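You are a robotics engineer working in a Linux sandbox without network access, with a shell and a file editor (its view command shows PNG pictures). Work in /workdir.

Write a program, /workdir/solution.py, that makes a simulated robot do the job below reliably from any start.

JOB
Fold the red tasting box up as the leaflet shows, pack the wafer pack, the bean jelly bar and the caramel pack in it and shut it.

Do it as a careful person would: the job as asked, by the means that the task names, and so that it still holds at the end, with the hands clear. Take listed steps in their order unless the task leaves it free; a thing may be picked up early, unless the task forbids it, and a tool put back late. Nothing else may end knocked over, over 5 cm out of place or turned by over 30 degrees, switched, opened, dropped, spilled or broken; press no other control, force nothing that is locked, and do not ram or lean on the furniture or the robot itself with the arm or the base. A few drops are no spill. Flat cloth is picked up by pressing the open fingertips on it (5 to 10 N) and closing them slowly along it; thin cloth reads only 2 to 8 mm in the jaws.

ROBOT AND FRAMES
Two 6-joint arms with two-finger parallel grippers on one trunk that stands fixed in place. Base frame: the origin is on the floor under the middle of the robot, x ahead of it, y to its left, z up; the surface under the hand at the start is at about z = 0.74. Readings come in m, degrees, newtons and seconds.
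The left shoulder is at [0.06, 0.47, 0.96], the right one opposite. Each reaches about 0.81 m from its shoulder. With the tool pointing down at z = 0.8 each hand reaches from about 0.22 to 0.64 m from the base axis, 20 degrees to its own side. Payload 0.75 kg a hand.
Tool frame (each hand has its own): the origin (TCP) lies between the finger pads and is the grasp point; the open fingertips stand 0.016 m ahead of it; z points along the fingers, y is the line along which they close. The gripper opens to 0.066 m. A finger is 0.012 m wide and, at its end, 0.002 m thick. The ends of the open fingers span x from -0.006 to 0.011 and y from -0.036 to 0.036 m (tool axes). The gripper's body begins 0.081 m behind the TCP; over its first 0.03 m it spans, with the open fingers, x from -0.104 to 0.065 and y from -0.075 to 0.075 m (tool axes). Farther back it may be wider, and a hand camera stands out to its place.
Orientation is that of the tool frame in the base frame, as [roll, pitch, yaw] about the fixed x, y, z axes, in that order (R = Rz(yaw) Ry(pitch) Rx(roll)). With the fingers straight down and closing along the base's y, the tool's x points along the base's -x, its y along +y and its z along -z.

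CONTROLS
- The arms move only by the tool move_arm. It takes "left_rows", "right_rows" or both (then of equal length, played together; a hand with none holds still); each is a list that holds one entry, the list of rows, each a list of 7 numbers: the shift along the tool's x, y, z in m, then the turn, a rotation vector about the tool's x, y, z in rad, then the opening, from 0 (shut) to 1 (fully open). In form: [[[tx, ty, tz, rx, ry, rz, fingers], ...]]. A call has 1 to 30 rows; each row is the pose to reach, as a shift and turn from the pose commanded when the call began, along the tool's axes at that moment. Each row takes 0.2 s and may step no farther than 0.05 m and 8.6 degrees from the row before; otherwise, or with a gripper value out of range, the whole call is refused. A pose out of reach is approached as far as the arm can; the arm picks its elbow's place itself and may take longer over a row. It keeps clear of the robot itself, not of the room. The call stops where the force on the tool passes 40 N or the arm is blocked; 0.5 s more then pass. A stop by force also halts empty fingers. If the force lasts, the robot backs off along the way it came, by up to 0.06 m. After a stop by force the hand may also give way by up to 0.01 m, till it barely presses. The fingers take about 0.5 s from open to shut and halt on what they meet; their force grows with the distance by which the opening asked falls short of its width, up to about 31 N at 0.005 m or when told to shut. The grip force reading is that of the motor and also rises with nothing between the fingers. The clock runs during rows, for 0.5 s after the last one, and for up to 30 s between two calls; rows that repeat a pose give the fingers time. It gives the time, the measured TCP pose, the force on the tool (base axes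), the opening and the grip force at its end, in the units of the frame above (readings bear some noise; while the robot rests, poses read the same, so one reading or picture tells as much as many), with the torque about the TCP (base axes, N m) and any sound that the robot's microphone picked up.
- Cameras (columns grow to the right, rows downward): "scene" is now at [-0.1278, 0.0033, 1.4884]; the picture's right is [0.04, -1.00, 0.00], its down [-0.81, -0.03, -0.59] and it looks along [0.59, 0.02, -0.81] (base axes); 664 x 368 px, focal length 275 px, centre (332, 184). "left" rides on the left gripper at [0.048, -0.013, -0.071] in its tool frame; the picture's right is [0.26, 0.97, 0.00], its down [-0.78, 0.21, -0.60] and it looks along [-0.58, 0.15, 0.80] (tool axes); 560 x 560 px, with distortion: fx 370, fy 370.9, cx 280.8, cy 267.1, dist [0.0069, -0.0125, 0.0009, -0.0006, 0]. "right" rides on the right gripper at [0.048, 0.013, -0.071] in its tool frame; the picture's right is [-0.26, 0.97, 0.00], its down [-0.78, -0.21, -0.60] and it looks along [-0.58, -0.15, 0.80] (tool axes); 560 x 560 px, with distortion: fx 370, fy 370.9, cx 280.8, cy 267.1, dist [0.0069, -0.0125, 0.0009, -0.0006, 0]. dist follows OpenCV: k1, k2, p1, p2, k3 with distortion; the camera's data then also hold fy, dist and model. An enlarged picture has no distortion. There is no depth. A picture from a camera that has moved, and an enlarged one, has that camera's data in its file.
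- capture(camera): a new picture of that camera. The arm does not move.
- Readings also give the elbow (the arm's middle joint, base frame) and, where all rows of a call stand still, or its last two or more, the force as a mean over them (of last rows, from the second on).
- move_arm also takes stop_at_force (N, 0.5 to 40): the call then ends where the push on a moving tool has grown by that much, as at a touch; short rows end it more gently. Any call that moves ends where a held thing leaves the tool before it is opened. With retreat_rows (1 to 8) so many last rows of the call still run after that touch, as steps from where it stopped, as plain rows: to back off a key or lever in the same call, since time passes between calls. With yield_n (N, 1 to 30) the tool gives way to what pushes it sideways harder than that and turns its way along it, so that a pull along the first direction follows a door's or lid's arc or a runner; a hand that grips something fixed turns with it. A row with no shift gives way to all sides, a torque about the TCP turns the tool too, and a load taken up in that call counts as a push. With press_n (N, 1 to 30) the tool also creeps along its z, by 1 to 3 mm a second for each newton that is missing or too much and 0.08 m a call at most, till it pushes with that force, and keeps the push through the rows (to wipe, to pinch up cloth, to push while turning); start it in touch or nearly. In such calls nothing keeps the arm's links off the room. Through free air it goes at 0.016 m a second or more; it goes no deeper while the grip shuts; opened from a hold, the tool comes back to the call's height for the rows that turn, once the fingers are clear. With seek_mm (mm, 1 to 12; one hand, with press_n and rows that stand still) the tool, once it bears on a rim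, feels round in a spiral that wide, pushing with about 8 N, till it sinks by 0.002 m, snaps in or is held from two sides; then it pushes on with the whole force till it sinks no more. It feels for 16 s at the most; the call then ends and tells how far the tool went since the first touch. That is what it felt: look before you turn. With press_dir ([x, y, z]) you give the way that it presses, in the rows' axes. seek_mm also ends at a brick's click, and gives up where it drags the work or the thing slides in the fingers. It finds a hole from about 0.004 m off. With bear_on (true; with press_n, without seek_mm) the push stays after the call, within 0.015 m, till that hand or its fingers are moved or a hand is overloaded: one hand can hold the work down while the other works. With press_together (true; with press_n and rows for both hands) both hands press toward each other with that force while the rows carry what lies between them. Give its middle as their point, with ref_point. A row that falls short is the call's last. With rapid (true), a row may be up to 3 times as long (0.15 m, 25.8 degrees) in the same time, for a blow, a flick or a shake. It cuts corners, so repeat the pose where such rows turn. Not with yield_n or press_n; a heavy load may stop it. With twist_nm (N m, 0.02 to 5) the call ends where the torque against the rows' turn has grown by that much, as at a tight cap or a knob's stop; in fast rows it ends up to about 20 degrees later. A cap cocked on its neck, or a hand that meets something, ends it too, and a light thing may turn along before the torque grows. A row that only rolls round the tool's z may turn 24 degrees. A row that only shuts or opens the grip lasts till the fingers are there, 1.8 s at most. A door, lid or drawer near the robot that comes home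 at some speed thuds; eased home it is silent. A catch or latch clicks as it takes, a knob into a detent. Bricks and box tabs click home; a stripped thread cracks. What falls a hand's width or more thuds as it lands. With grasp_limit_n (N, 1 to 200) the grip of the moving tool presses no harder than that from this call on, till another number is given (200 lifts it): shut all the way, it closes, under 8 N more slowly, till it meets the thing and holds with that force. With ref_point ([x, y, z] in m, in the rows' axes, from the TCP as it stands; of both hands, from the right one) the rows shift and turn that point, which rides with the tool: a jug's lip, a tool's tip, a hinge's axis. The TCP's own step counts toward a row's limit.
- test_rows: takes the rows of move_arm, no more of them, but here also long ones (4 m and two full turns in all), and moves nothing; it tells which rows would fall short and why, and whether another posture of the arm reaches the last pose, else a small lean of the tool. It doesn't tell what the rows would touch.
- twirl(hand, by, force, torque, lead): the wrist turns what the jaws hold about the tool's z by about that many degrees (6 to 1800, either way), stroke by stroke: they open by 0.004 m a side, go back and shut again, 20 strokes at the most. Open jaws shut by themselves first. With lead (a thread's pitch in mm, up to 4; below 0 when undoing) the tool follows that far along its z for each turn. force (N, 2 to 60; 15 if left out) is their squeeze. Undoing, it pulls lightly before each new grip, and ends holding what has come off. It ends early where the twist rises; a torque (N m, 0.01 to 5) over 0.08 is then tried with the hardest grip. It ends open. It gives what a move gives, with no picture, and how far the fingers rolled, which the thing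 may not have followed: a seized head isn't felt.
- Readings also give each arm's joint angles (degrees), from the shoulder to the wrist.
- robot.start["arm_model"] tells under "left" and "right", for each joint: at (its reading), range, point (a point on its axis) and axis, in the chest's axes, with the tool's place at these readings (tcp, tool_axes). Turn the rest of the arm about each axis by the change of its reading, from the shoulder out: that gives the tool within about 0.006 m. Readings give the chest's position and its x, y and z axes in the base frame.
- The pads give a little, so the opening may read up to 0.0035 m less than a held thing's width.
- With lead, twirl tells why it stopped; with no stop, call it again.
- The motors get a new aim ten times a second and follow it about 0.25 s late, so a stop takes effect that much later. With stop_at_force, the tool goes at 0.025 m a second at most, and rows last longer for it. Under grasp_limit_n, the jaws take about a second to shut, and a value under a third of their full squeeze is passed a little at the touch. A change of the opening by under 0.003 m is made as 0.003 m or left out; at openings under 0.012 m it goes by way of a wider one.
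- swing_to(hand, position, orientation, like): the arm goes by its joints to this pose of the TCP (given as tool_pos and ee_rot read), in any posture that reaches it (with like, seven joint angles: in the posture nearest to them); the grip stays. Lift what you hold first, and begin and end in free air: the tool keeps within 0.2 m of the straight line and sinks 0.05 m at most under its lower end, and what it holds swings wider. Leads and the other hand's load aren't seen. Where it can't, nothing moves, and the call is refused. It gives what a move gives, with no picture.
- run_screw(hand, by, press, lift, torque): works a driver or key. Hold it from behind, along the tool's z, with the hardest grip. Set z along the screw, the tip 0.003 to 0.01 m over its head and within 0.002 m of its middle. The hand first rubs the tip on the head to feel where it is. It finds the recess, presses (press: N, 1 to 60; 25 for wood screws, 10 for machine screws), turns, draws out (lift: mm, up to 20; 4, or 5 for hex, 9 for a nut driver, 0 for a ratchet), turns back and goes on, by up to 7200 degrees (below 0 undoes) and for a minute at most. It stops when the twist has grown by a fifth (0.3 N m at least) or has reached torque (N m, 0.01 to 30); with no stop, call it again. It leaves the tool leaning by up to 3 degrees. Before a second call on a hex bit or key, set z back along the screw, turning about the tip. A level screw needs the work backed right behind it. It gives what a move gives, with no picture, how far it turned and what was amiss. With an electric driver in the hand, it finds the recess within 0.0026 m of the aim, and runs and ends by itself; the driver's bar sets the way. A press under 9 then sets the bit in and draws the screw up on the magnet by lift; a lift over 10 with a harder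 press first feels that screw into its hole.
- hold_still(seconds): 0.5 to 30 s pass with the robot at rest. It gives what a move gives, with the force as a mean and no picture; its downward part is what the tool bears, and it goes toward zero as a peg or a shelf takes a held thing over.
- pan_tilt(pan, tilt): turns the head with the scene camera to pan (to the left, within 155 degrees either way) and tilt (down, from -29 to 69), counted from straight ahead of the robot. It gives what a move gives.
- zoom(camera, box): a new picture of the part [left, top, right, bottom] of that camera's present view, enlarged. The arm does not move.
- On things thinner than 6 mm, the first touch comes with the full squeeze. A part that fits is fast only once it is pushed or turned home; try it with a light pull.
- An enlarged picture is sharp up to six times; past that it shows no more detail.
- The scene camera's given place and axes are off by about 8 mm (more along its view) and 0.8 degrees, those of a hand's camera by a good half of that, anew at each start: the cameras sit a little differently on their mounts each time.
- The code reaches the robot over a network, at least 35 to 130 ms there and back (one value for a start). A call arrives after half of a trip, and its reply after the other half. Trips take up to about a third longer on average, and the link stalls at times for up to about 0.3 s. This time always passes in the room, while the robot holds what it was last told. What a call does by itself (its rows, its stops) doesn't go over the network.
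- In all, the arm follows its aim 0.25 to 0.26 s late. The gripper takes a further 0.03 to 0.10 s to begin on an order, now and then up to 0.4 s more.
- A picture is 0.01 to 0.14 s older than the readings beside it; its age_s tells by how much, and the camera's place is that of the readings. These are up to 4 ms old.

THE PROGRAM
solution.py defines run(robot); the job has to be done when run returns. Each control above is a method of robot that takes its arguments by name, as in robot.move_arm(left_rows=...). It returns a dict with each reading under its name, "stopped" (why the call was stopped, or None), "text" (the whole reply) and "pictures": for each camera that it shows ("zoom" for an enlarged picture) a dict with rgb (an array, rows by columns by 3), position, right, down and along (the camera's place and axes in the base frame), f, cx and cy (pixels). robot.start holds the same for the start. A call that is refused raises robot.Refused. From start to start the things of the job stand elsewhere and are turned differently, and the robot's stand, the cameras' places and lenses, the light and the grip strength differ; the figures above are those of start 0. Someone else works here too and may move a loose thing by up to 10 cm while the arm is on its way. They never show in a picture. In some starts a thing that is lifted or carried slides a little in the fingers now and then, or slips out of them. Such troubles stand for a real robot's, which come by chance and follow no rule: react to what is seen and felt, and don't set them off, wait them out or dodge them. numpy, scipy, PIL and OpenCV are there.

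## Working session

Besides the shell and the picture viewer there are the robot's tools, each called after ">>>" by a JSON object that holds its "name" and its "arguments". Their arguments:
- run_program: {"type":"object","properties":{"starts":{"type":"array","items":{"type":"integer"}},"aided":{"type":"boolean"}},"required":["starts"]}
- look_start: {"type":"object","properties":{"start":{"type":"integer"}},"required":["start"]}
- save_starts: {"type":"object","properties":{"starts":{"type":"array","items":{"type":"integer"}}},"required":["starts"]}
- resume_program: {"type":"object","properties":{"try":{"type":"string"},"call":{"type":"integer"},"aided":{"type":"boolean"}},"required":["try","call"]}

Start 0 reads:
t: 0.0
left_tool_pos: [0.3825, 0.1672, 0.9759]
left_ee_rot: [179.1, -0.9, 179.8]
left_contact_force: [0.6, 0.0, -0.2]
left_moment: [0.0, -0.03, -0.01]
left_grip_width: 0.066
left_gripper_force: 0.1
left_joint angles: [43.2, 18.4, 0.0, 81.3, 0.0, 81.6, 42.9]
left_elbow: [0.1701, 0.3672, 1.2262]
right_tool_pos: [0.3197, -0.1507, 1.0597]
right_ee_rot: [-179.1, -0.7, -179.8]
right_contact_force: [0.5, -0.5, 0.7]
right_moment: [-0.02, 0.03, -0.01]
right_grip_width: 0.066
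right_gripper_force: 0.1
right_joint angles: [50.9, 11.1, 0.0, 75.7, 0.0, 94.3, 50.7]
right_elbow: [0.1327, -0.3801, 1.243]
chest position: [0.0001, -0.0, 0.96]
chest axes: [[1.0, -0.0004, 0.0], [0.0004, 1.0, 0.0], [0.0, 0.0, 1.0]]
head pan, tilt: [2.3, 54.0]
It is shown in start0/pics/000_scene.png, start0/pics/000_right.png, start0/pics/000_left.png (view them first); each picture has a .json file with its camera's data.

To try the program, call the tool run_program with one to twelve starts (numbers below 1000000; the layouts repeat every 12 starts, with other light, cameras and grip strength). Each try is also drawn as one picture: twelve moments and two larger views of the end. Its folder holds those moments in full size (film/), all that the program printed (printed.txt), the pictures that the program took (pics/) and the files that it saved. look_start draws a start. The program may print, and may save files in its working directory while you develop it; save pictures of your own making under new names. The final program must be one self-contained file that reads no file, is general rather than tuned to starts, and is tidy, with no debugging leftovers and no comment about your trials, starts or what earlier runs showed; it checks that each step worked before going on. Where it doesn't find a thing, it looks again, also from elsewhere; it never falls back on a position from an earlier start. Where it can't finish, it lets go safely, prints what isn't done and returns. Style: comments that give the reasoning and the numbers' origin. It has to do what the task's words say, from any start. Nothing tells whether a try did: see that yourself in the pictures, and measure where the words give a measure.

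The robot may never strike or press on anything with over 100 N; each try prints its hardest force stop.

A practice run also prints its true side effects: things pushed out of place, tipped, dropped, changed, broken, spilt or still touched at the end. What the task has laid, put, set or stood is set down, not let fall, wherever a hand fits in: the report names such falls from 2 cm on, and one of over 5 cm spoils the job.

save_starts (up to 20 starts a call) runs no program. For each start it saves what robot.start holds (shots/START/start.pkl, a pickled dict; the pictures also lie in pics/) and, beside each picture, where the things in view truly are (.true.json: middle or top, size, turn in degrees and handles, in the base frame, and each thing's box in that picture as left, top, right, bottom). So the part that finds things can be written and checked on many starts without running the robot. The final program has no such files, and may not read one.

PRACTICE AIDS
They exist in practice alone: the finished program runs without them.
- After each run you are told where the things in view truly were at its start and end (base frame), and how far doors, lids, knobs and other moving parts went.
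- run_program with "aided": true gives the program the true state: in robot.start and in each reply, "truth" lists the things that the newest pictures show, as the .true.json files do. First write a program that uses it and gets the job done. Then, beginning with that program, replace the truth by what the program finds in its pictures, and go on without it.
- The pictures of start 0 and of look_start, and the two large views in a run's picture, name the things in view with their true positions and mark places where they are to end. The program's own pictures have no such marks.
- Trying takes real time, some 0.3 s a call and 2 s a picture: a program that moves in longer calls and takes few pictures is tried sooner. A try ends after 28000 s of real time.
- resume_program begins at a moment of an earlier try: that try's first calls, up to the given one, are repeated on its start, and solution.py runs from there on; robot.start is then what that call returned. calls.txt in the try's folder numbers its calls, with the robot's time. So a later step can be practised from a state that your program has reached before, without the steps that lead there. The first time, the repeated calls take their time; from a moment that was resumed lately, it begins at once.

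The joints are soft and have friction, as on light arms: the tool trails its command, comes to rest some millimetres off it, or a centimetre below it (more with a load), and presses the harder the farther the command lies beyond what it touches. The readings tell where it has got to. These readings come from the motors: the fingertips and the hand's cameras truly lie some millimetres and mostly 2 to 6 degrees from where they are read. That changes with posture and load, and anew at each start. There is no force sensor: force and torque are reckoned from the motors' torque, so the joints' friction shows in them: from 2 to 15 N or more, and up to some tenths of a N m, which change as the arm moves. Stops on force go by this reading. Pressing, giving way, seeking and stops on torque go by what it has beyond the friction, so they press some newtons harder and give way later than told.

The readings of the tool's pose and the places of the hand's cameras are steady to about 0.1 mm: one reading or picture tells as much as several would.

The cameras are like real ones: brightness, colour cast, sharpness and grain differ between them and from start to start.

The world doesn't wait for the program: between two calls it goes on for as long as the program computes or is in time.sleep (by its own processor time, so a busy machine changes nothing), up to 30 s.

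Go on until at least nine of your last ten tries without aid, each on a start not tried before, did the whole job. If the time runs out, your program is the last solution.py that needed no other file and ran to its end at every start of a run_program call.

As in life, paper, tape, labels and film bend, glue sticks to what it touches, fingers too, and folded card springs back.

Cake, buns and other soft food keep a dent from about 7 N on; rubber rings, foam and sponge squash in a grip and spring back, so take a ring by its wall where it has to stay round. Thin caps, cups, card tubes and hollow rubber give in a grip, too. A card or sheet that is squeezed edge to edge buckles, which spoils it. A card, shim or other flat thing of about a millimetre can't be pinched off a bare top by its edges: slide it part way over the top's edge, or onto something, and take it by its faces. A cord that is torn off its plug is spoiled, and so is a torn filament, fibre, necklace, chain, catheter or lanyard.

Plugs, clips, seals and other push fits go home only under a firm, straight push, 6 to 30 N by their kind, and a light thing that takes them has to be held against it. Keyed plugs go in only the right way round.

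```bash
cd /workdir; ls -laR . | head -60; nproc; free -g; python3 -c "import sys; print(sys.version)"; python3 -c "import cv2, scipy, numpy, PIL; print(cv2.__version__, scipy.__version__, numpy.__version__, PIL.__version__)"
```

```text
.:
total 16
drwxr-xr-x  4 agent agent 4096 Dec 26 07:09 .
drwxr-xr-x 22 root  root  4096 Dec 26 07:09 ..
drwxr-xr-x  2 agent agent 4096 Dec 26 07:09 pics
drwxr-xr-x  3 agent agent 4096 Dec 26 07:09 start0

./pics:
total 8
drwxr-xr-x 2 agent agent 4096 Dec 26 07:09 .
drwxr-xr-x 4 agent agent 4096 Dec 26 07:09 ..

./start0:
total 12
drwxr-xr-x 3 agent agent 4096 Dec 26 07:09 .
drwxr-xr-x 4 agent agent 4096 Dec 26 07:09 ..
drwxr-xr-x 2 agent agent 4096 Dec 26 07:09 pics

./start0/pics:
total 1052
drwxr-xr-x 2 agent agent   4096 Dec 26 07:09 .
drwxr-xr-x 3 agent agent   4096 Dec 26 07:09 ..
-rw-r--r-- 1 agent agent    275 Jan  1  1970 000_left.json
-rw-r--r-- 1 agent agent 351735 Jan  1  1970 000_left.png
-rw-r--r-- 1 agent agent    279 Jan  1  1970 000_right.json
-rw-r--r-- 1 agent agent 370260 Jan  1  1970 000_right.png
-rw-r--r-- 1 agent agent    198 Jan  1  1970 000_scene.json
-rw-r--r-- 1 agent agent 329239 Jan  1  1970 000_scene.png
2
               total        used        free      shared  buff/cache   available
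Mem:               3           0           3           0           0           3
Swap:              0           0           0
3.13.15 (main, Aug  5 2026, 12:25:43) [GCC 15.3.0]
4.12.0 1.16.1 2.3.5 12.3.0
```

View /workdir/start0/pics/000_scene.png

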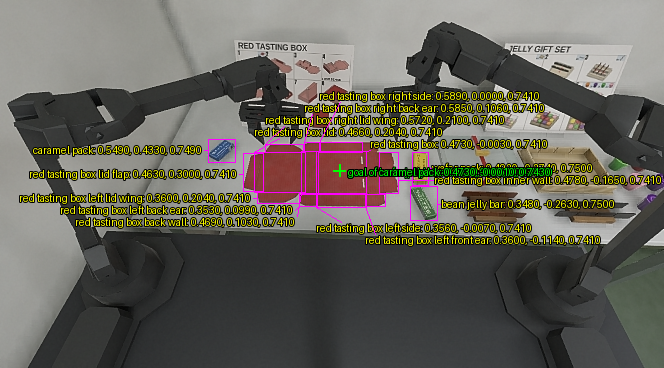

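View /workdir/start0/pics/000_right.png

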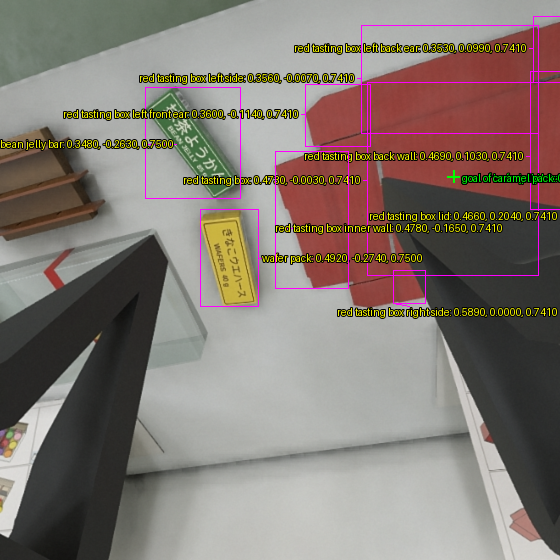

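View /workdir/start0/pics/000_left.png

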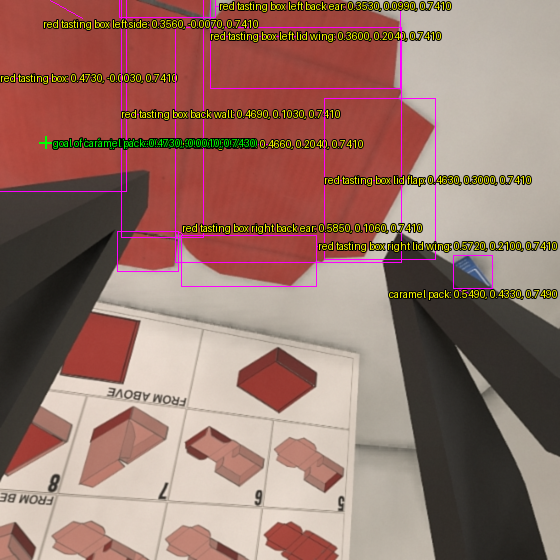

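>>> {"name": "save_starts", "arguments": {"starts": [0,1,2,3,4,5,6,7,8,9,10,11]}}

```text
shots/0: start.pkl, pics/000_scene.true.json, pics/000_right.true.json, pics/000_left.true.json
shots/1: start.pkl, pics/000_scene.true.json, pics/000_right.true.json, pics/000_left.true.json
shots/2: start.pkl, pics/000_scene.true.json, pics/000_right.true.json, pics/000_left.true.json
shots/3: start.pkl, pics/000_scene.true.json, pics/000_right.true.json, pics/000_left.true.json
shots/4: start.pkl, pics/000_scene.true.json, pics/000_right.true.json, pics/000_left.true.json
shots/5: start.pkl, pics/000_scene.true.json, pics/000_right.true.json, pics/000_left.true.json
shots/6: start.pkl, pics/000_scene.true.json, pics/000_right.true.json, pics/000_left.true.json
shots/7: start.pkl, pics/000_scene.true.json, pics/000_right.true.json, pics/000_left.true.json
shots/8: start.pkl, pics/000_scene.true.json, pics/000_right.true.json, pics/000_left.true.json
shots/9: start.pkl, pics/000_scene.true.json, pics/000_right.true.json, pics/000_left.true.json
shots/10: start.pkl, pics/000_scene.true.json, pics/000_right.true.json, pics/000_left.true.json
shots/11: start.pkl, pics/000_scene.true.json, pics/000_right.true.json, pics/000_left.true.json
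```

```bash
cd /workdir; cat start0/pics/*.json; ls -R shots | head -40; cat shots/0/pics/*scene.true.json
```

```text
{"position": [0.3355, 0.1537, 1.0473], "right": [-0.252, 0.9676, 0.0163], "down": [0.7856, 0.1947, 0.5873], "along": [0.565, 0.1607, -0.8093], "f": 370.0, "cx": 280.8, "cy": 267.1, "fy": 370.9, "dist": [0.0069, -0.0125, 0.0009, -0.0006, 0], "model": "radial", "age_s": 0.048}{"position": [0.2722, -0.1365, 1.1307], "right": [0.2525, 0.9674, -0.0207], "down": [0.783, -0.1917, 0.5918], "along": [0.5685, -0.1656, -0.8058], "f": 370.0, "cx": 280.8, "cy": 267.1, "fy": 370.9, "dist": [0.0069, -0.0125, 0.0009, -0.0006, 0], "model": "radial", "age_s": 0.045}{"position": [-0.1278, 0.0033, 1.4884], "right": [0.0395, -0.9992, 0.0], "down": [-0.8079, -0.032, -0.5884], "along": [0.5879, 0.0233, -0.8086], "f": 275.1, "cx": 332.0, "cy": 184.0, "age_s": 0.027}shots:
0
1
10
11
2
3
4
5
6
7
8
9

shots/0:
pics
start.pkl

shots/0/pics:
000_left.json
000_left.png
000_left.true.json
000_right.json
000_right.png
000_right.true.json
000_scene.json
000_scene.png
000_scene.true.json

shots/1:
pics
start.pkl

shots/1/pics:
000_left.json
000_left.png
000_left.true.json
000_right.json
000_right.png
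000_right.true.json
{"time_s": 0.0, "things": [{"name": "red tasting box", "centre": [0.473, -0.003, 0.741], "size": [0.183, 0.163, 0.003], "yaw": 2.0, "tilt": 0, "foot_top_z": [0.74, 0.743], "box": [316, 151, 366, 194]}, {"name": "wafer pack", "centre": [0.492, -0.274, 0.75], "size": [0.125, 0.046, 0.021], "yaw": -8.0, "tilt": 0, "foot_top_z": [0.74, 0.761], "box": [412, 152, 428, 185]}, {"name": "red tasting box inside", "top": [0.473, -0.001, 0.743], "size": [0.156, 0.126], "yaw": 2.0}, {"name": "bean jelly bar", "centre": [0.348, -0.263, 0.75], "size": [0.11, 0.034, 0.02], "yaw": 17.0, "tilt": 0, "foot_top_z": [0.74, 0.76], "box": [410, 186, 437, 220]}, {"name": "caramel pack", "centre": [0.549, 0.433, 0.749], "size": [0.085, 0.044, 0.019], "yaw": -29.0, "tilt": 0, "foot_top_z": [0.74, 0.759], "box": [208, 139, 235, 162]}, {"name": "red tasting box left lid wing", "centre": [0.36, 0.204, 0.741], "handles": [[0.346, 0.215, 0.741]], "moves": "turns", "axis": [-0.03, 1.0, 0.0], "pivot": [0.379, 0.201, 0.741], "now": 0.0, "shut_open": [90.0, 0.0], "box": [257, 192, 299, 203]}, {"name": "red tasting box left back ear", "centre": [0.353, 0.099, 0.741], "handles": [[0.363, 0.12, 0.741]], "moves": "turns", "axis": [1.0, 0.03, 0.0], "pivot": [0.353, 0.071, 0.741], "now": 0.0, "shut_open": [90.0, 0.0], "box": [299, 194, 317, 206]}, {"name": "red tasting box lid", "centre": [0.466, 0.204, 0.741], "moves": "turns", "axis": [1.0, 0.03, 0.0], "pivot": [0.469, 0.127, 0.741], "now": 0.0, "shut_open": [90.0, 0.0], "box": [254, 152, 305, 192]}, {"name": "red tasting box back wall", "centre": [0.469, 0.103, 0.741], "moves": "turns", "axis": [1.0, 0.03, 0.0], "pivot": [0.47, 0.078, 0.741], "now": -0.0, "shut_open": [90.0, 0.0], "box": [301, 151, 318, 193]}, {"name": "red tasting box lid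 flap", "centre": [0.463, 0.3, 0.741], "handles": [[0.463, 0.313, 0.741]], "moves": "turns", "axis": [1.0, 0.03, 0.0], "pivot": [0.464, 0.28, 0.741], "now": 0.0, "shut_open": [90.0, 0.0], "box": [243, 153, 263, 191]}, {"name": "red tasting box left side", "centre": [0.356, -0.007, 0.741], "moves": "turns", "axis": [-0.03, 1.0, 0.0], "pivot": [0.381, -0.006, 0.741], "now": 0.0, "shut_open": [90.0, 0.0], "box": [316, 193, 366, 207]}, {"name": "red tasting box right lid wing", "centre": [0.572, 0.21, 0.741], "handles": [[0.586, 0.222, 0.741]], "moves": "turns", "axis": [0.03, -1.0, 0.0], "pivot": [0.553, 0.207, 0.741], "now": 0.0, "shut_open": [90.0, 0.0], "box": [265, 144, 303, 152]}, {"name": "red tasting box right back ear", "centre": [0.585, 0.106, 0.741], "handles": [[0.58, 0.127, 0.741]], "moves": "turns", "axis": [1.0, 0.03, 0.0], "pivot": [0.587, 0.079, 0.741], "now": 0.0, "shut_open": [90.0, 0.0], "box": [304, 142, 320, 151]}, {"name": "red tasting box left front ear", "centre": [0.36, -0.114, 0.741], "handles": [[0.371, -0.137, 0.741]], "moves": "turns", "axis": [-1.0, -0.03, 0.0], "pivot": [0.358, -0.085, 0.741], "now": -0.0, "shut_open": [90.0, 0.0], "box": [365, 194, 385, 206]}, {"name": "red tasting box right side", "centre": [0.589, 0.0, 0.741], "moves": "turns", "axis": [0.03, -1.0, 0.0], "pivot": [0.564, 0.0, 0.741], "now": 0.0, "shut_open": [90.0, 0.0], "box": [319, 142, 362, 152]}, {"name": "red tasting box inner wall", "centre": [0.478, -0.165, 0.741], "handles": [[0.478, -0.181, 0.741]], "moves": "turns", "axis": [-1.0, -0.03, 0.0], "pivot": [0.477, -0.141, 0.741], "now": 0.0, "shut_open": [90.0, 0.0], "box": [379, 152, 398, 193]}]}
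```

```bash
cd /workdir; cat > dump.py <<'EOF'
import pickle, json, numpy as np
s=pickle.load(open('shots/0/start.pkl','rb'))
def show(d,ind=0):
    for k,v in d.items():
        if isinstance(v,dict):
            print(' '*ind+k); show(v,ind+2)
        elif isinstance(v,np.ndarray) and v.size>20: print(' '*ind+k,v.shape,v.dtype)
        else: print(' '*ind+k,repr(v)[:1500])
show(s)
for i in range(12):
    T={}
    for c in ['scene','left','right']:
        for t in json.load(open(f'shots/{i}/pics/000_{c}.true.json'))['things']: T[t['name']]=t
    s=pickle.load(open(f'shots/{i}/start.pkl','rb'))
    print(i, s['left_tool_pos'], s['right_tool_pos'], s.get('chest position'))
    for n,t in T.items():
        if 'size' in t: print('   ',n,t.get('centre',t.get('top')),t['size'],t['yaw'])
EOF
python3 dump.py
```

```text
stopped None
text 't: 0.0\nleft_tool_pos: [0.3825, 0.1672, 0.9759]\nleft_ee_rot: [179.1, -0.9, 179.8]\nleft_contact_force: [0.6, 0.0, -0.2]\nleft_moment: [0.0, -0.03, -0.01]\nleft_grip_width: 0.066\nleft_gripper_force: 0.1\nleft_joint angles: [43.2, 18.4, 0.0, 81.3, 0.0, 81.6, 42.9]\nleft_elbow: [0.1701, 0.3672, 1.2262]\nright_tool_pos: [0.3197, -0.1507, 1.0597]\nright_ee_rot: [-179.1, -0.7, -179.8]\nright_contact_force: [0.5, -0.5, 0.7]\nright_moment: [-0.02, 0.03, -0.01]\nright_grip_width: 0.066\nright_gripper_force: 0.1\nright_joint angles: [50.9, 11.1, 0.0, 75.7, 0.0, 94.3, 50.7]\nright_elbow: [0.1327, -0.3801, 1.243]\nchest position: [0.0001, -0.0, 0.96]\nchest axes: [[1.0, -0.0004, 0.0], [0.0004, 1.0, 0.0], [0.0, 0.0, 1.0]]\nhead pan, tilt: [2.3, 54.0]'
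t 0.0
left_tool_pos [0.3825, 0.1672, 0.9759]
left_ee_rot [179.1, -0.9, 179.8]
left_contact_force [0.6, 0.0, -0.2]
left_moment [0.0, -0.03, -0.01]
left_grip_width 0.066
left_gripper_force 0.1
left_joint angles [43.2, 18.4, 0.0, 81.3, 0.0, 81.6, 42.9]
left_elbow [0.1701, 0.3672, 1.2262]
right_tool_pos [0.3197, -0.1507, 1.0597]
right_ee_rot [-179.1, -0.7, -179.8]
right_contact_force [0.5, -0.5, 0.7]
right_moment [-0.02, 0.03, -0.01]
right_grip_width 0.066
right_gripper_force 0.1
right_joint angles [50.9, 11.1, 0.0, 75.7, 0.0, 94.3, 50.7]
right_elbow [0.1327, -0.3801, 1.243]
chest position [0.0001, -0.0, 0.96]
chest axes [[1.0, -0.0004, 0.0], [0.0004, 1.0, 0.0], [0.0, 0.0, 1.0]]
head pan, tilt [2.3, 54.0]
pictures
  scene
    position array([-0.1278,  0.0033,  1.4884])
    right array([ 0.0395, -0.9992,  0.    ])
    down array([-0.8079, -0.032 , -0.5884])
    along array([ 0.5879,  0.0233, -0.8086])
    f 275.1
    cx 332.0
    cy 184.0
    age_s 0.027
    rgb (368, 664, 3) uint8
  right
    position array([ 0.2722, -0.1365,  1.1307])
    right array([ 0.2525,  0.9674, -0.0207])
    down array([ 0.783 , -0.1917,  0.5918])
    along array([ 0.5685, -0.1656, -0.8058])
    f 370.0
    cx 280.8
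    cy 267.1
    fy 370.9
    dist array([ 0.0069, -0.0125,  0.0009, -0.0006,  0.    ])
    model 'radial'
    age_s 0.045
    rgb (560, 560, 3) uint8
  left
    position array([0.3355, 0.1537, 1.0473])
    right array([-0.252 ,  0.9676,  0.0163])
    down array([0.7856, 0.1947, 0.5873])
    along array([ 0.565 ,  0.1607, -0.8093])
    f 370.0
    cx 280.8
    cy 267.1
    fy 370.9
    dist array([ 0.0069, -0.0125,  0.0009, -0.0006,  0.    ])
    model 'radial'
    age_s 0.048
    rgb (560, 560, 3) uint8
arm_model
  left
    at [43.16, 18.36, 0.0, 81.32, 0.02, 81.63, 42.89]
    range [[-175.0, 175.0], [-104.0, 70.0], [0.0, 0.0], [2.0, 178.0], [-175.0, 175.0], [-105.0, 126.0], [-175.0, 175.0]]
    point [[0.06, 0.47, -0.048], [0.06, 0.47, 0.0], [0.06, 0.47, 0.0], [0.1701, 0.3667, 0.266], [0.314, 0.2319, 0.2324], [0.3859, 0.1644, 0.2156], [0.3841, 0.166, 0.1109]]
    axis [[0.0, 0.0, -1.0], [0.684, 0.7295, 0.0], [0.0, 0.0, 0.0], [0.684, 0.7295, 0.0], [-0.7191, 0.6743, 0.168], [0.684, 0.7295, -0.0003], [0.0168, -0.0152, 0.9997]]
    slides [False, False, False, False, False, False, False]
    tcp [0.3826, 0.1675, 0.0159]
    tool_axes [[-0.9999, 0.0036, 0.016], [0.0039, 0.9999, 0.0152], [-0.016, 0.0152, -0.9998]]
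  right
    at [50.92, 11.13, 0.0, 75.69, -0.05, 94.35, 50.66]
    range [[-175.0, 175.0], [-104.0, 70.0], [0.0, 0.0], [2.0, 178.0], [-175.0, 175.0], [-105.0, 126.0], [-175.0, 175.0]]
    point [[0.06, -0.47, -0.0481], [0.06, -0.47, 0.0], [0.06, -0.47, 0.0], [0.1333, -0.3797, 0.2829], [0.2592, -0.2247, 0.294], [0.3222, -0.1472, 0.2995], [0.3209, -0.1489, 0.1948]]
    axis [[0.0, 0.0, 1.0], [-0.7762, 0.6305, 0.0], [0.0, 0.0, 0.0], [-0.7762, 0.6305, 0.0], [0.6295, 0.775, 0.0555], [-0.7762, 0.6305, -0.0008], [-0.0122, -0.0163, -0.9998]]
    slides [False, False, False, False, False, False, False]
    tcp [0.3198, -0.1505, 0.0998]
    tool_axes [[-0.9999, -0.0036, 0.0115], [-0.0038, 0.9999, -0.0163], [-0.0114, -0.0163, -0.9998]]
0 [0.3825, 0.1672, 0.9759] [0.3197, -0.1507, 1.0597] [0.0001, -0.0, 0.96]
    red tasting box [0.473, -0.003, 0.741] [0.183, 0.163, 0.003] 2.0
    wafer pack [0.492, -0.274, 0.75] [0.125, 0.046, 0.021] -8.0
    red tasting box inside [0.473, -0.001, 0.743] [0.156, 0.126] 2.0
    bean jelly bar [0.348, -0.263, 0.75] [0.11, 0.034, 0.02] 17.0
    caramel pack [0.549, 0.433, 0.749] [0.085, 0.044, 0.019] -29.0
1 [0.3299, 0.1264, 1.0434] [0.2648, -0.1172, 1.0707] [0.0, 0.0, 0.96]
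    red tasting box [0.407, -0.027, 0.741] [0.183, 0.163, 0.003] -1.0
    wafer pack [0.614, -0.233, 0.75] [0.125, 0.046, 0.021] -3.0
    red tasting box inside [0.407, -0.025, 0.743] [0.156, 0.126] -1.0
    bean jelly bar [0.329, -0.254, 0.75] [0.11, 0.034, 0.02] -39.0
    caramel pack [0.553, 0.384, 0.749] [0.085, 0.044, 0.019] 27.0
2 [0.3627, 0.2072, 1.0229] [0.3432, -0.0783, 1.0131] [0.0002, 0.0001, 0.9598]
    red tasting box [0.452, 0.098, 0.741] [0.183, 0.163, 0.003] 0.0
    wafer pack [0.537, -0.266, 0.75] [0.125, 0.046, 0.021] 5.0
    red tasting box inside [0.452, 0.1, 0.743] [0.156, 0.126] 0.0
    bean jelly bar [0.379, -0.227, 0.75] [0.11, 0.034, 0.02] -17.0
    caramel pack [0.451, 0.53, 0.749] [0.085, 0.044, 0.019] 34.0
3 [0.3156, 0.1601, 1.0486] [0.3715, -0.1903, 0.9746] [-0.0, -0.0001, 0.9602]
    red tasting box [0.426, 0.019, 0.741] [0.183, 0.163, 0.003] 23.0
    wafer pack [0.552, -0.27, 0.75] [0.125, 0.046, 0.021] 4.0
    red tasting box inside [0.426, 0.021, 0.743] [0.156, 0.126] 23.0
    bean jelly bar [0.394, -0.242, 0.75] [0.11, 0.034, 0.02] -25.0
    caramel pack [0.487, 0.396, 0.749] [0.085, 0.044, 0.019] -10.0
4 [0.3173, 0.1578, 1.0267] [0.2712, -0.0989, 1.067] [-0.0001, -0.0001, 0.96]
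    red tasting box [0.427, 0.09, 0.741] [0.183, 0.163, 0.003] 20.0
    wafer pack [0.466, -0.214, 0.75] [0.125, 0.046, 0.021] 3.0
    red tasting box inside [0.426, 0.092, 0.743] [0.156, 0.126] 20.0
    bean jelly bar [0.321, -0.263, 0.75] [0.11, 0.034, 0.02] 3.0
    caramel pack [0.577, 0.488, 0.749] [0.085, 0.044, 0.019] 0.0
5 [0.3226, 0.1456, 1.0381] [0.3746, -0.183, 0.9796] [-0.0, -0.0, 0.96]
    red tasting box [0.399, 0.015, 0.741] [0.183, 0.163, 0.003] -6.0
    wafer pack [0.604, -0.246, 0.75] [0.125, 0.046, 0.021] 32.0
    red tasting box inside [0.399, 0.017, 0.743] [0.156, 0.126] -6.0
    bean jelly bar [0.367, -0.227, 0.75] [0.11, 0.034, 0.02] -24.0
    caramel pack [0.348, 0.454, 0.749] [0.085, 0.044, 0.019] -6.0
6 [0.3283, 0.1318, 1.0162] [0.321, -0.1468, 1.0299] [0.0001, 0.0001, 0.9599]
    red tasting box [0.391, 0.013, 0.741] [0.183, 0.163, 0.003] -5.0
    wafer pack [0.537, -0.281, 0.75] [0.125, 0.046, 0.021] 23.0
    red tasting box inside [0.391, 0.015, 0.743] [0.156, 0.126] -5.0
    bean jelly bar [0.369, -0.228, 0.75] [0.11, 0.034, 0.02] -17.0
    caramel pack [0.39, 0.424, 0.749] [0.085, 0.044, 0.019] 25.0
7 [0.304, 0.1806, 1.0724] [0.3237, -0.142, 1.0588] [0.0001, -0.0001, 0.9602]
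    red tasting box [0.435, 0.021, 0.741] [0.183, 0.163, 0.003] 18.0
    wafer pack [0.709, -0.142, 0.75] [0.125, 0.046, 0.021] 9.0
    red tasting box inside [0.434, 0.023, 0.743] [0.156, 0.126] 18.0
    bean jelly bar [0.45, -0.267, 0.75] [0.11, 0.034, 0.02] 6.0
    caramel pack [0.437, 0.456, 0.749] [0.085, 0.044, 0.019] 37.0
8 [0.3774, 0.1789, 0.9833] [0.3334, -0.1137, 0.9768] [-0.0001, 0.0001, 0.96]
    red tasting box [0.419, 0.088, 0.741] [0.183, 0.163, 0.003] 32.0
    wafer pack [0.517, -0.252, 0.75] [0.125, 0.046, 0.021] 23.0
    red tasting box inside [0.418, 0.09, 0.743] [0.156, 0.126] 32.0
    bean jelly bar [0.332, -0.246, 0.75] [0.11, 0.034, 0.02] 10.0
    caramel pack [0.497, 0.413, 0.749] [0.085, 0.044, 0.019] 17.0
9 [0.3262, 0.137, 1.014] [0.3797, -0.1728, 0.9881] [-0.0, 0.0001, 0.9599]
    red tasting box [0.445, -0.009, 0.741] [0.183, 0.163, 0.003] -15.0
    wafer pack [0.523, -0.274, 0.75] [0.125, 0.046, 0.021] 7.0
    red tasting box inside [0.445, -0.007, 0.743] [0.156, 0.126] -15.0
    bean jelly bar [0.37, -0.279, 0.75] [0.11, 0.034, 0.02] -1.0
    caramel pack [0.372, 0.453, 0.749] [0.085, 0.044, 0.019] -5.0
10 [0.2786, 0.0781, 1.057] [0.3298, -0.1264, 1.0359] [0.0002, -0.0, 0.9598]
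    red tasting box [0.43, 0.036, 0.741] [0.183, 0.163, 0.003] 25.0
    wafer pack [0.533, -0.28, 0.75] [0.125, 0.046, 0.021] -17.0
    red tasting box inside [0.429, 0.037, 0.743] [0.156, 0.126] 25.0
    bean jelly bar [0.342, -0.262, 0.75] [0.11, 0.034, 0.02] -19.0
    caramel pack [0.52, 0.376, 0.749] [0.085, 0.044, 0.019] 20.0
11 [0.269, 0.1082, 1.0711] [0.3199, -0.1501, 1.0073] [0.0002, -0.0001, 0.9601]
    red tasting box [0.374, 0.034, 0.741] [0.183, 0.163, 0.003] 0.0
    wafer pack [0.477, -0.251, 0.75] [0.125, 0.046, 0.021] -28.0
    red tasting box inside [0.374, 0.035, 0.743] [0.156, 0.126] 0.0
    bean jelly bar [0.335, -0.228, 0.75] [0.11, 0.034, 0.02] -2.0
    caramel pack [0.373, 0.477, 0.749] [0.085, 0.044, 0.019] 28.0
```

```bash
cd /workdir; python3 -c "
import cv2, numpy as np
ims=[cv2.imread(f'shots/{i}/pics/000_scene.png') for i in range(12)]
rows=[np.hstack(ims[r*3:r*3+3]) for r in range(4)]
cv2.imwrite('pics/all_scene.png',np.vstack(rows))
"
```

```text
(no output)
```

View /workdir/pics/all_scene.png

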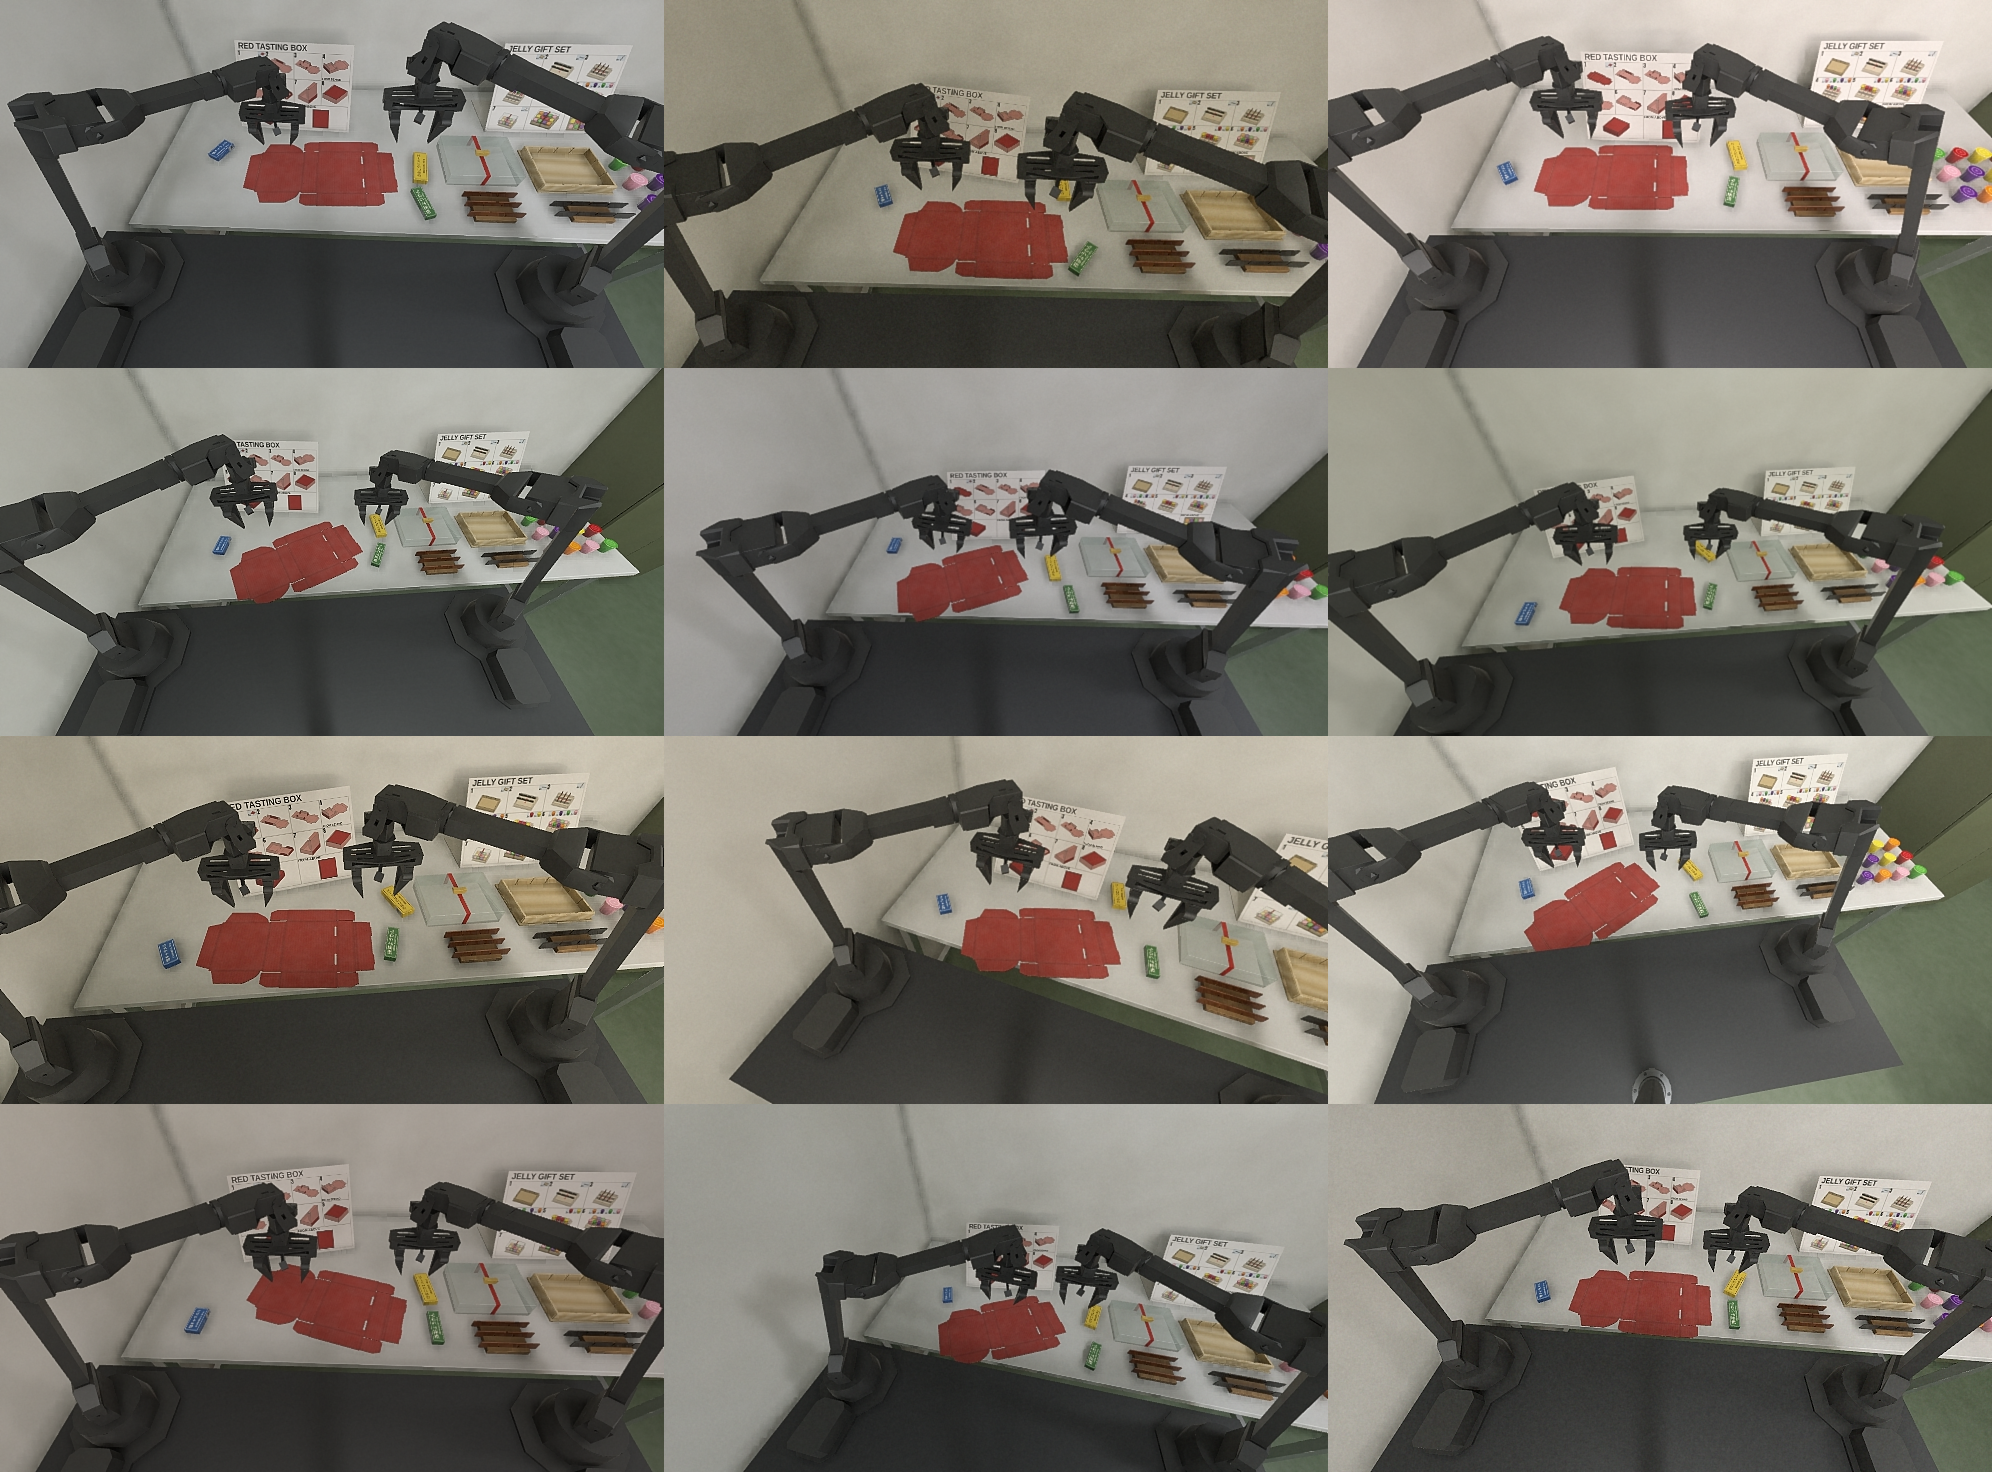

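```bash
cd /workdir; cat > solution.py <<'EOF'
import numpy as np, json
from scipy.spatial.transform import Rotation as Rot
from PIL import Image
def pose(r,h):
    return np.array(r[h+'_tool_pos']), Rot.from_euler('xyz',r[h+'_ee_rot'],degrees=True)
def run(robot):
    r=robot.start
    print(json.dumps(r.get('truth')))
    r=robot.swing_to(hand='left',position=[0.33,0.52,1.0],orientation=[180,0,180]); print(r['text'])
    r=robot.swing_to(hand='right',position=[0.30,-0.45,1.0],orientation=[180,0,180]); print(r['text'])
    r=robot.capture(camera='scene'); print(r.keys()); print(r['text'])
    print(json.dumps(r.get('truth')))
    r=robot.zoom(camera='scene',box=[228,35,360,135]); print(r['text']); print({k:v for k,v in r['pictures']['zoom'].items() if k!='rgb'}, r['pictures']['zoom']['rgb'].shape)
    r=robot.zoom(camera='scene',box=[235,130,405,215])
    r=robot.zoom(camera='scene',box=[232,45,296,105])
    r=robot.zoom(camera='scene',box=[292,45,356,105])
    r=robot.zoom(camera='scene',box=[232,85,356,135])
    r=robot.swing_to(hand='left',position=[0.50,0.17,1.02],orientation=[180,20,180]); print(r['text'])
    r=robot.capture(camera='left')
    r=robot.move_arm(left_rows=[[[0,0,0,0,0,0,1]]]); print(r['text']); print(r.keys(), r['pictures'].keys())
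    r=robot.test_rows(left_rows=[[[0,0,0.5,0,0,0,1]]]); print(r)
EOF
```

```text
(no output)
```

>>> {"name": "run_program", "arguments": {"starts": [0], "aided": true}}

```text
start 0: the program ran to its end; ended at 7 s after 12 calls; force stops 0; side effects: none; picture: runs/002_start0/film.png
truly, at the start (base frame, m): red tasting box middle [0.473, -0.003, 0.741], turned 2.0 degrees; wafer pack middle [0.492, -0.274, 0.75], turned -8.0 degrees; red tasting box inside top [0.473, -0.001, 0.743], turned 2.0 degrees; bean jelly bar middle [0.348, -0.263, 0.75], turned 17.0 degrees; caramel pack middle [0.549, 0.433, 0.749], turned -29.0 degrees; red tasting box left lid wing middle [0.36, 0.204, 0.741], turned to 0.0 degrees (shut 90.0, open 0.0); red tasting box left back ear middle [0.353, 0.099, 0.741], turned to 0.0 degrees (shut 90.0, open 0.0); red tasting box lid middle [0.466, 0.204, 0.741], turned to 0.0 degrees (shut 90.0, open 0.0); red tasting box back wall middle [0.469, 0.103, 0.741], turned to -0.0 degrees (shut 90.0, open 0.0); red tasting box lid flap middle [0.463, 0.3, 0.741], turned to 0.0 degrees (shut 90.0, open 0.0); red tasting box left side middle [0.356, -0.007, 0.741], turned to 0.0 degrees (shut 90.0, open 0.0); red tasting box right lid wing middle [0.572, 0.21, 0.741], turned to 0.0 degrees (shut 90.0, open 0.0); red tasting box right back ear middle [0.585, 0.106, 0.741], turned to 0.0 degrees (shut 90.0, open 0.0); red tasting box left front ear middle [0.36, -0.114, 0.741], turned to -0.0 degrees (shut 90.0, open 0.0); red tasting box right side middle [0.589, 0.0, 0.741], turned to 0.0 degrees (shut 90.0, open 0.0); red tasting box inner wall middle [0.478, -0.165, 0.741], turned to 0.0 degrees (shut 90.0, open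 0.0)
truly, at the end (base frame, m): red tasting box middle [0.473, -0.003, 0.741], turned 2.0 degrees; wafer pack middle [0.492, -0.274, 0.75], turned -8.0 degrees; red tasting box inside top [0.473, -0.001, 0.743], turned 2.0 degrees; bean jelly bar middle [0.348, -0.263, 0.75], turned 17.0 degrees; caramel pack middle [0.549, 0.433, 0.749], turned -29.0 degrees; short divider middle [0.307, -0.47, 0.762], turned -90.0 degrees; short divider middle [0.343, -0.47, 0.762], turned -90.0 degrees; short divider middle [0.379, -0.47, 0.762], turned -90.0 degrees; short divider stand middle [0.343, -0.47, 0.748], turned -90.0 degrees; red tasting box lid middle [0.466, 0.204, 0.741], turned to 0.0 degrees (shut 90.0, open 0.0); red tasting box back wall middle [0.469, 0.103, 0.741], turned to -0.0 degrees (shut 90.0, open 0.0); red tasting box right lid wing middle [0.572, 0.21, 0.741], turned to 0.0 degrees (shut 90.0, open 0.0); red tasting box right back ear middle [0.585, 0.106, 0.741], turned to 0.0 degrees (shut 90.0, open 0.0); red tasting box lid flap middle [0.463, 0.3, 0.741], turned to 0.0 degrees (shut 90.0, open 0.0); red tasting box left lid wing middle [0.36, 0.204, 0.741], turned to 0.0 degrees (shut 90.0, open 0.0); clear cover middle [0.52, -0.47, 0.775], turned -90.0 degrees
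truly, parts that move: red tasting box left lid wing turns from 90 (shut) to 0 (open) degrees: 0 at the start, 0 to 0 on the way, 0 at the end; red tasting box left back ear turns from 90 (shut) to 0 (open) degrees: 0 at the start, 0 to 0 on the way, 0 at the end; red tasting box lid turns from 90 (shut) to 0 (open) degrees: 0 at the start, 0 to 0 on the way, 0 at the end; red tasting box back wall turns from 90 (shut) to 0 (open) degrees: -0 at the start, -0 to -0 on the way, -0 at the end; red tasting box lid flap turns from 90 (shut) to 0 (open) degrees: 0 at the start, 0 to 0 on the way, 0 at the end; red tasting box left side turns from 90 (shut) to 0 (open) degrees: 0 at the start, 0 to 0 on the way, 0 at the end; red tasting box right lid wing turns from 90 (shut) to 0 (open) degrees: 0 at the start, 0 to 0 on the way, 0 at the end; red tasting box right back ear turns from 90 (shut) to 0 (open) degrees: 0 at the start, 0 to 0 on the way, 0 at the end
 -0.274, 0.75], 'size': [0.125, 0.046, 0.021], 'yaw': -8.0, 'tilt': 0, 'foot_top_z': [0.74, 0.761]}, {'name': 'red tasting box inside', 'top': [0.473, -0.001, 0.743], 'size': [0.156, 0.126], 'yaw': 2.0}, {'name': 'bean jelly bar', 'centre': [0.348, -0.263, 0.75], 'size': [0.11, 0.034, 0.02], 'yaw': 17.0, 'tilt': 0, 'foot_top_z': [0.74, 0.76]}, {'name': 'caramel pack', 'centre': [0.549, 0.433, 0.749], 'size': [0.085, 0.044, 0.019], 'yaw': -29.0, 'tilt': 0, 'foot_top_z': [0.74, 0.759]}, {'name': 'short divider', 'centre': [0.307, -0.47, 0.762], 'size': [0.164, 0.003, 0.028], 'yaw': -90.0, 'tilt': 0, 'foot_top_z': [0.748, 0.776]}, {'name': 'short divider', 'centre': [0.343, -0.47, 0.762], 'size': [0.164, 0.003, 0.028], 'yaw': -90.0, 'tilt': 0, 'foot_top_z': [0.748, 0.776]}, {'name': 'short divider', 'centre': [0.379, -0.47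, 0.762], 'size': [0.164, 0.003, 0.028], 'yaw': -90.0, 'tilt': 0, 'foot_top_z': [0.748, 0.776]}, {'name': 'short divider stand', 'centre': [0.343, -0.47, 0.748], 'size': [0.12, 0.104, 0.016], 'yaw': -90.0, 'tilt': 0, 'foot_top_z': [0.74, 0.756]}, {'name': 'red tasting box lid', 'centre': [0.466, 0.204, 0.741], 'moves': 'turns', 'axis': [1.0, 0.03, 0.0], 'pivot': [0.469, 0.127, 0.741], 'now': 0.0, 'shut_open': [90.0, 0.0]}, {'name': 'red tasting box back wall', 'centre': [0.469, 0.103, 0.741], 'moves': 'turns', 'axis': [1.0, 0.03, 0.0], 'pivot': [0.47, 0.078, 0.741], 'now': -0.0, 'shut_open': [90.0, 0.0]}, {'name': 'red tasting box right lid wing', 'centre': [0.572, 0.21, 0.741], 'handles': [[0.586, 0.222, 0.741]], 'moves': 'turns', 'axis': [0.03, -1.0, 0.0], 'pivot': [0.553, 0.207, 0.741], 'now': 0.0, 'shut_open': [90.0, 0.0]}, {'name': 'red tasting box right back ear', 'centre': [0.585, 0.106, 0.741], 'handles': [[0.58, 0.127, 0.741]], 'moves': 'turns', 'axis': [1.0, 0.03, 0.0], 'pivot': [0.587, 0.079, 0.741], 'now': 0.0, 'shut_open': [90.0, 0.0]}, {'name': 'red tasting box lid flap', 'centre': [0.463, 0.3, 0.741], 'handles': [[0.463, 0.313, 0.741]], 'moves': 'turns', 'axis': [1.0, 0.03, 0.0], 'pivot': [0.464, 0.28, 0.741], 'now': 0.0, 'shut_open': [90.0, 0.0]}, {'name': 'red tasting box left lid wing', 'centre': [0.36, 0.204, 0.741], 'handles': [[0.346, 0.215, 0.741]], 'moves': 'turns', 'axis': [-0.03, 1.0, 0.0], 'pivot': [0.379, 0.201, 0.741], 'now': 0.0, 'shut_open': [90.0, 0.0]}, {'name': 'clear cover', 'centre': [0.52, -0.47, 0.775], 'size': [0.235, 0.181, 0.071], 'yaw': -90.0, 'tilt': 0, 'foot_top_z': [0.74, 0.811]}], 'pictures': {}}
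```

```bash
cd /workdir; ls runs/002_start0 runs/002_start0/*; cat runs/002_start0/calls.txt; cut -c1-700 runs/002_start0/printed.txt | grep -v '^right_\|^chest' | head -120
```

```text
runs/002_start0/calls.txt
runs/002_start0/film.png
runs/002_start0/printed.txt
runs/002_start0/solution.py

runs/002_start0:
calls.txt
film
film.png
pics
printed.txt
solution.py

runs/002_start0/film:
00_0s.png
01_0s.png
02_0s.png
03_4s.png
04_4s.png
05_4s.png
06_4s.png
07_4s.png
08_4s.png
09_7s.png
10_7s.png
11_7s.png

runs/002_start0/pics:
000_left.json
000_left.png
000_right.json
000_right.png
000_scene.json
000_scene.png
003_scene.json
003_scene.png
004_zoom.json
004_zoom.png
005_zoom.json
005_zoom.png
006_zoom.json
006_zoom.png
007_zoom.json
007_zoom.png
008_zoom.json
008_zoom.png
010_left.json
010_left.png
1 1.8 s swing_to
2 3.6 s swing_to
3 3.7 s capture
4 3.8 s zoom
5 3.9 s zoom
6 4.0 s zoom
7 4.1 s zoom
8 4.2 s zoom
9 6.1 s swing_to
10 6.2 s capture
11 7.0 s move_arm
12 7.1 s test_rows
[{"name": "red tasting box", "centre": [0.473, -0.003, 0.741], "size": [0.183, 0.163, 0.003], "yaw": 2.0, "tilt": 0, "foot_top_z": [0.74, 0.743]}, {"name": "wafer pack", "centre": [0.492, -0.274, 0.75], "size": [0.125, 0.046, 0.021], "yaw": -8.0, "tilt": 0, "foot_top_z": [0.74, 0.761]}, {"name": "red tasting box inside", "top": [0.473, -0.001, 0.743], "size": [0.156, 0.126], "yaw": 2.0}, {"name": "bean jelly bar", "centre": [0.348, -0.263, 0.75], "size": [0.11, 0.034, 0.02], "yaw": 17.0, "tilt": 0, "foot_top_z": [0.74, 0.76]}, {"name": "caramel pack", "centre": [0.549, 0.433, 0.749], "size": [0.085, 0.044, 0.019], "yaw": -29.0, "tilt": 0, "foot_top_z": [0.74, 0.759]}, {"name": "red tasting b
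t: 1.8
left_tool_pos: [0.3307, 0.5189, 0.9952]
left_ee_rot: [-179.8, -1.1, 180.0]
left_contact_force: [8.3, -0.1, 1.0]
left_moment: [0.04, -0.04, 0.13]
left_grip_width: 0.066
left_gripper_force: 0.1
left_joint angles: [-10.2, -13.5, 0.0, 117.1, 0.0, 77.6, -10.3]
left_elbow: [0.048, 0.4679, 1.266]
head pan, tilt: [2.3, 54.0]
t: 3.6
left_tool_pos: [0.3304, 0.5189, 0.995]
left_ee_rot: [-179.8, -1.2, 180.0]
left_contact_force: [7.8, 0.4, 2.0]
left_moment: [-0.01, 0.04, 0.1]
left_grip_width: 0.066
left_gripper_force: 0.0
left_joint angles: [-10.3, -13.6, 0.0, 117.2, 0.0, 77.6, -10.3]
left_elbow: [0.048, 0.4679, 1.266]
head pan, tilt: [2.3, 54.0]
dict_keys(['stopped', 'text', 'taken', 'truth', 'pictures'])
taken
[{"name": "red tasting box", "centre": [0.473, -0.003, 0.741], "size": [0.183, 0.163, 0.003], "yaw": 2.0, "tilt": 0, "foot_top_z": [0.74, 0.743]}, {"name": "wafer pack", "centre": [0.492, -0.274, 0.75], "size": [0.125, 0.046, 0.021], "yaw": -8.0, "tilt": 0, "foot_top_z": [0.74, 0.761]}, {"name": "red tasting box inside", "top": [0.473, -0.001, 0.743], "size": [0.156, 0.126], "yaw": 2.0}, {"name": "bean jelly bar", "centre": [0.348, -0.263, 0.75], "size": [0.11, 0.034, 0.02], "yaw": 17.0, "tilt": 0, "foot_top_z": [0.74, 0.76]}, {"name": "caramel pack", "centre": [0.549, 0.433, 0.749], "size": [0.085, 0.044, 0.019], "yaw": -29.0, "tilt": 0, "foot_top_z": [0.74, 0.759]}, {"name": "short divider
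3.68 times; it has an f, cx and cy of its own
{'position': array([-0.1278,  0.0032,  1.4884]), 'right': array([ 0.0399, -0.9992,  0.    ]), 'down': array([-0.8079, -0.0323, -0.5884]), 'along': array([ 0.5879,  0.0235, -0.8086]), 'f': 1012.5, 'cx': 471.8, 'cy': 548.3, 'age_s': 0.027} (368, 664, 3)
t: 6.1
left_tool_pos: [0.4969, 0.1721, 1.0094]
left_ee_rot: [179.1, 18.7, 179.5]
left_contact_force: [-9.2, 8.4, -3.3]
left_moment: [-0.02, 0.04, -0.13]
left_grip_width: 0.066
left_gripper_force: 0.1
left_joint angles: [38.9, 24.7, 0.0, 67.1, -12.7, 74.4, 40.5]
left_elbow: [0.2, 0.3569, 1.208]
head pan, tilt: [2.3, 54.0]
t: 7.0
left_tool_pos: [0.4973, 0.1722, 1.0095]
left_ee_rot: [179.0, 18.7, 179.6]
left_contact_force: [-7.5, 6.6, -2.2]
left_mean force: [-8.48, 6.77, -2.28]
left_moment: [0.02, 0.13, -0.11]
left_grip_width: 0.066
left_gripper_force: 0.1
left_joint angles: [38.9, 24.7, 0.0, 67.1, -12.8, 74.4, 40.6]
left_elbow: [0.2, 0.3569, 1.208]
left joints allow a turn about the tool's z of: [210.0, -130.0]
head pan, tilt: [2.3, 54.0]
dict_keys(['stopped', 'text', 't', 'left_tool_pos', 'left_ee_rot', 'left_contact_force', 'left_mean force', 'left_moment', 'left_grip_width', 'left_gripper_force', 'left_joint angles', 'left_elbow', 'right_tool_pos', 'right_ee_rot', 'right_contact_force', 'right_mean force', 'right_moment', 'right_grip_width', 'right_gripper_force', 'right_joint angles', 'right_elbow', "left joints allow a turn about the tool's z of", 'chest position', 'chest axes', 'head pan, tilt', 'truth', 'pictures']) dict_keys([])
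{'stopped': None, 'text': 'left hand would fall short: row 1 (row 1: joint 2 at its end (1 is at the shoulder); short by 0.153 m and 0.0 degrees; no clear posture reaches the last pose from here)', 'left hand would fall short': 'row 1 (row 1: joint 2 at its end (1 is at the shoulder); short by 0.153 m and 0.0 degrees; no clear posture reaches the last pose from here)', 'truth': [{'name': 'red tasting box', 'centre': [0.473, -0.003, 0.741], 'size': [0.183, 0.163, 0.003], 'yaw': 2.0, 'tilt': 0, 'foot_top_z': [0.74, 0.743]}, {'name': 'wafer pack', 'centre': [0.492, -0.274, 0.75], 'size': [0.125, 0.046, 0.021], 'yaw': -8.0, 'tilt': 0, 'foot_top_z': [0.74, 0.761]}, {'name': 'red tasting box insid
```

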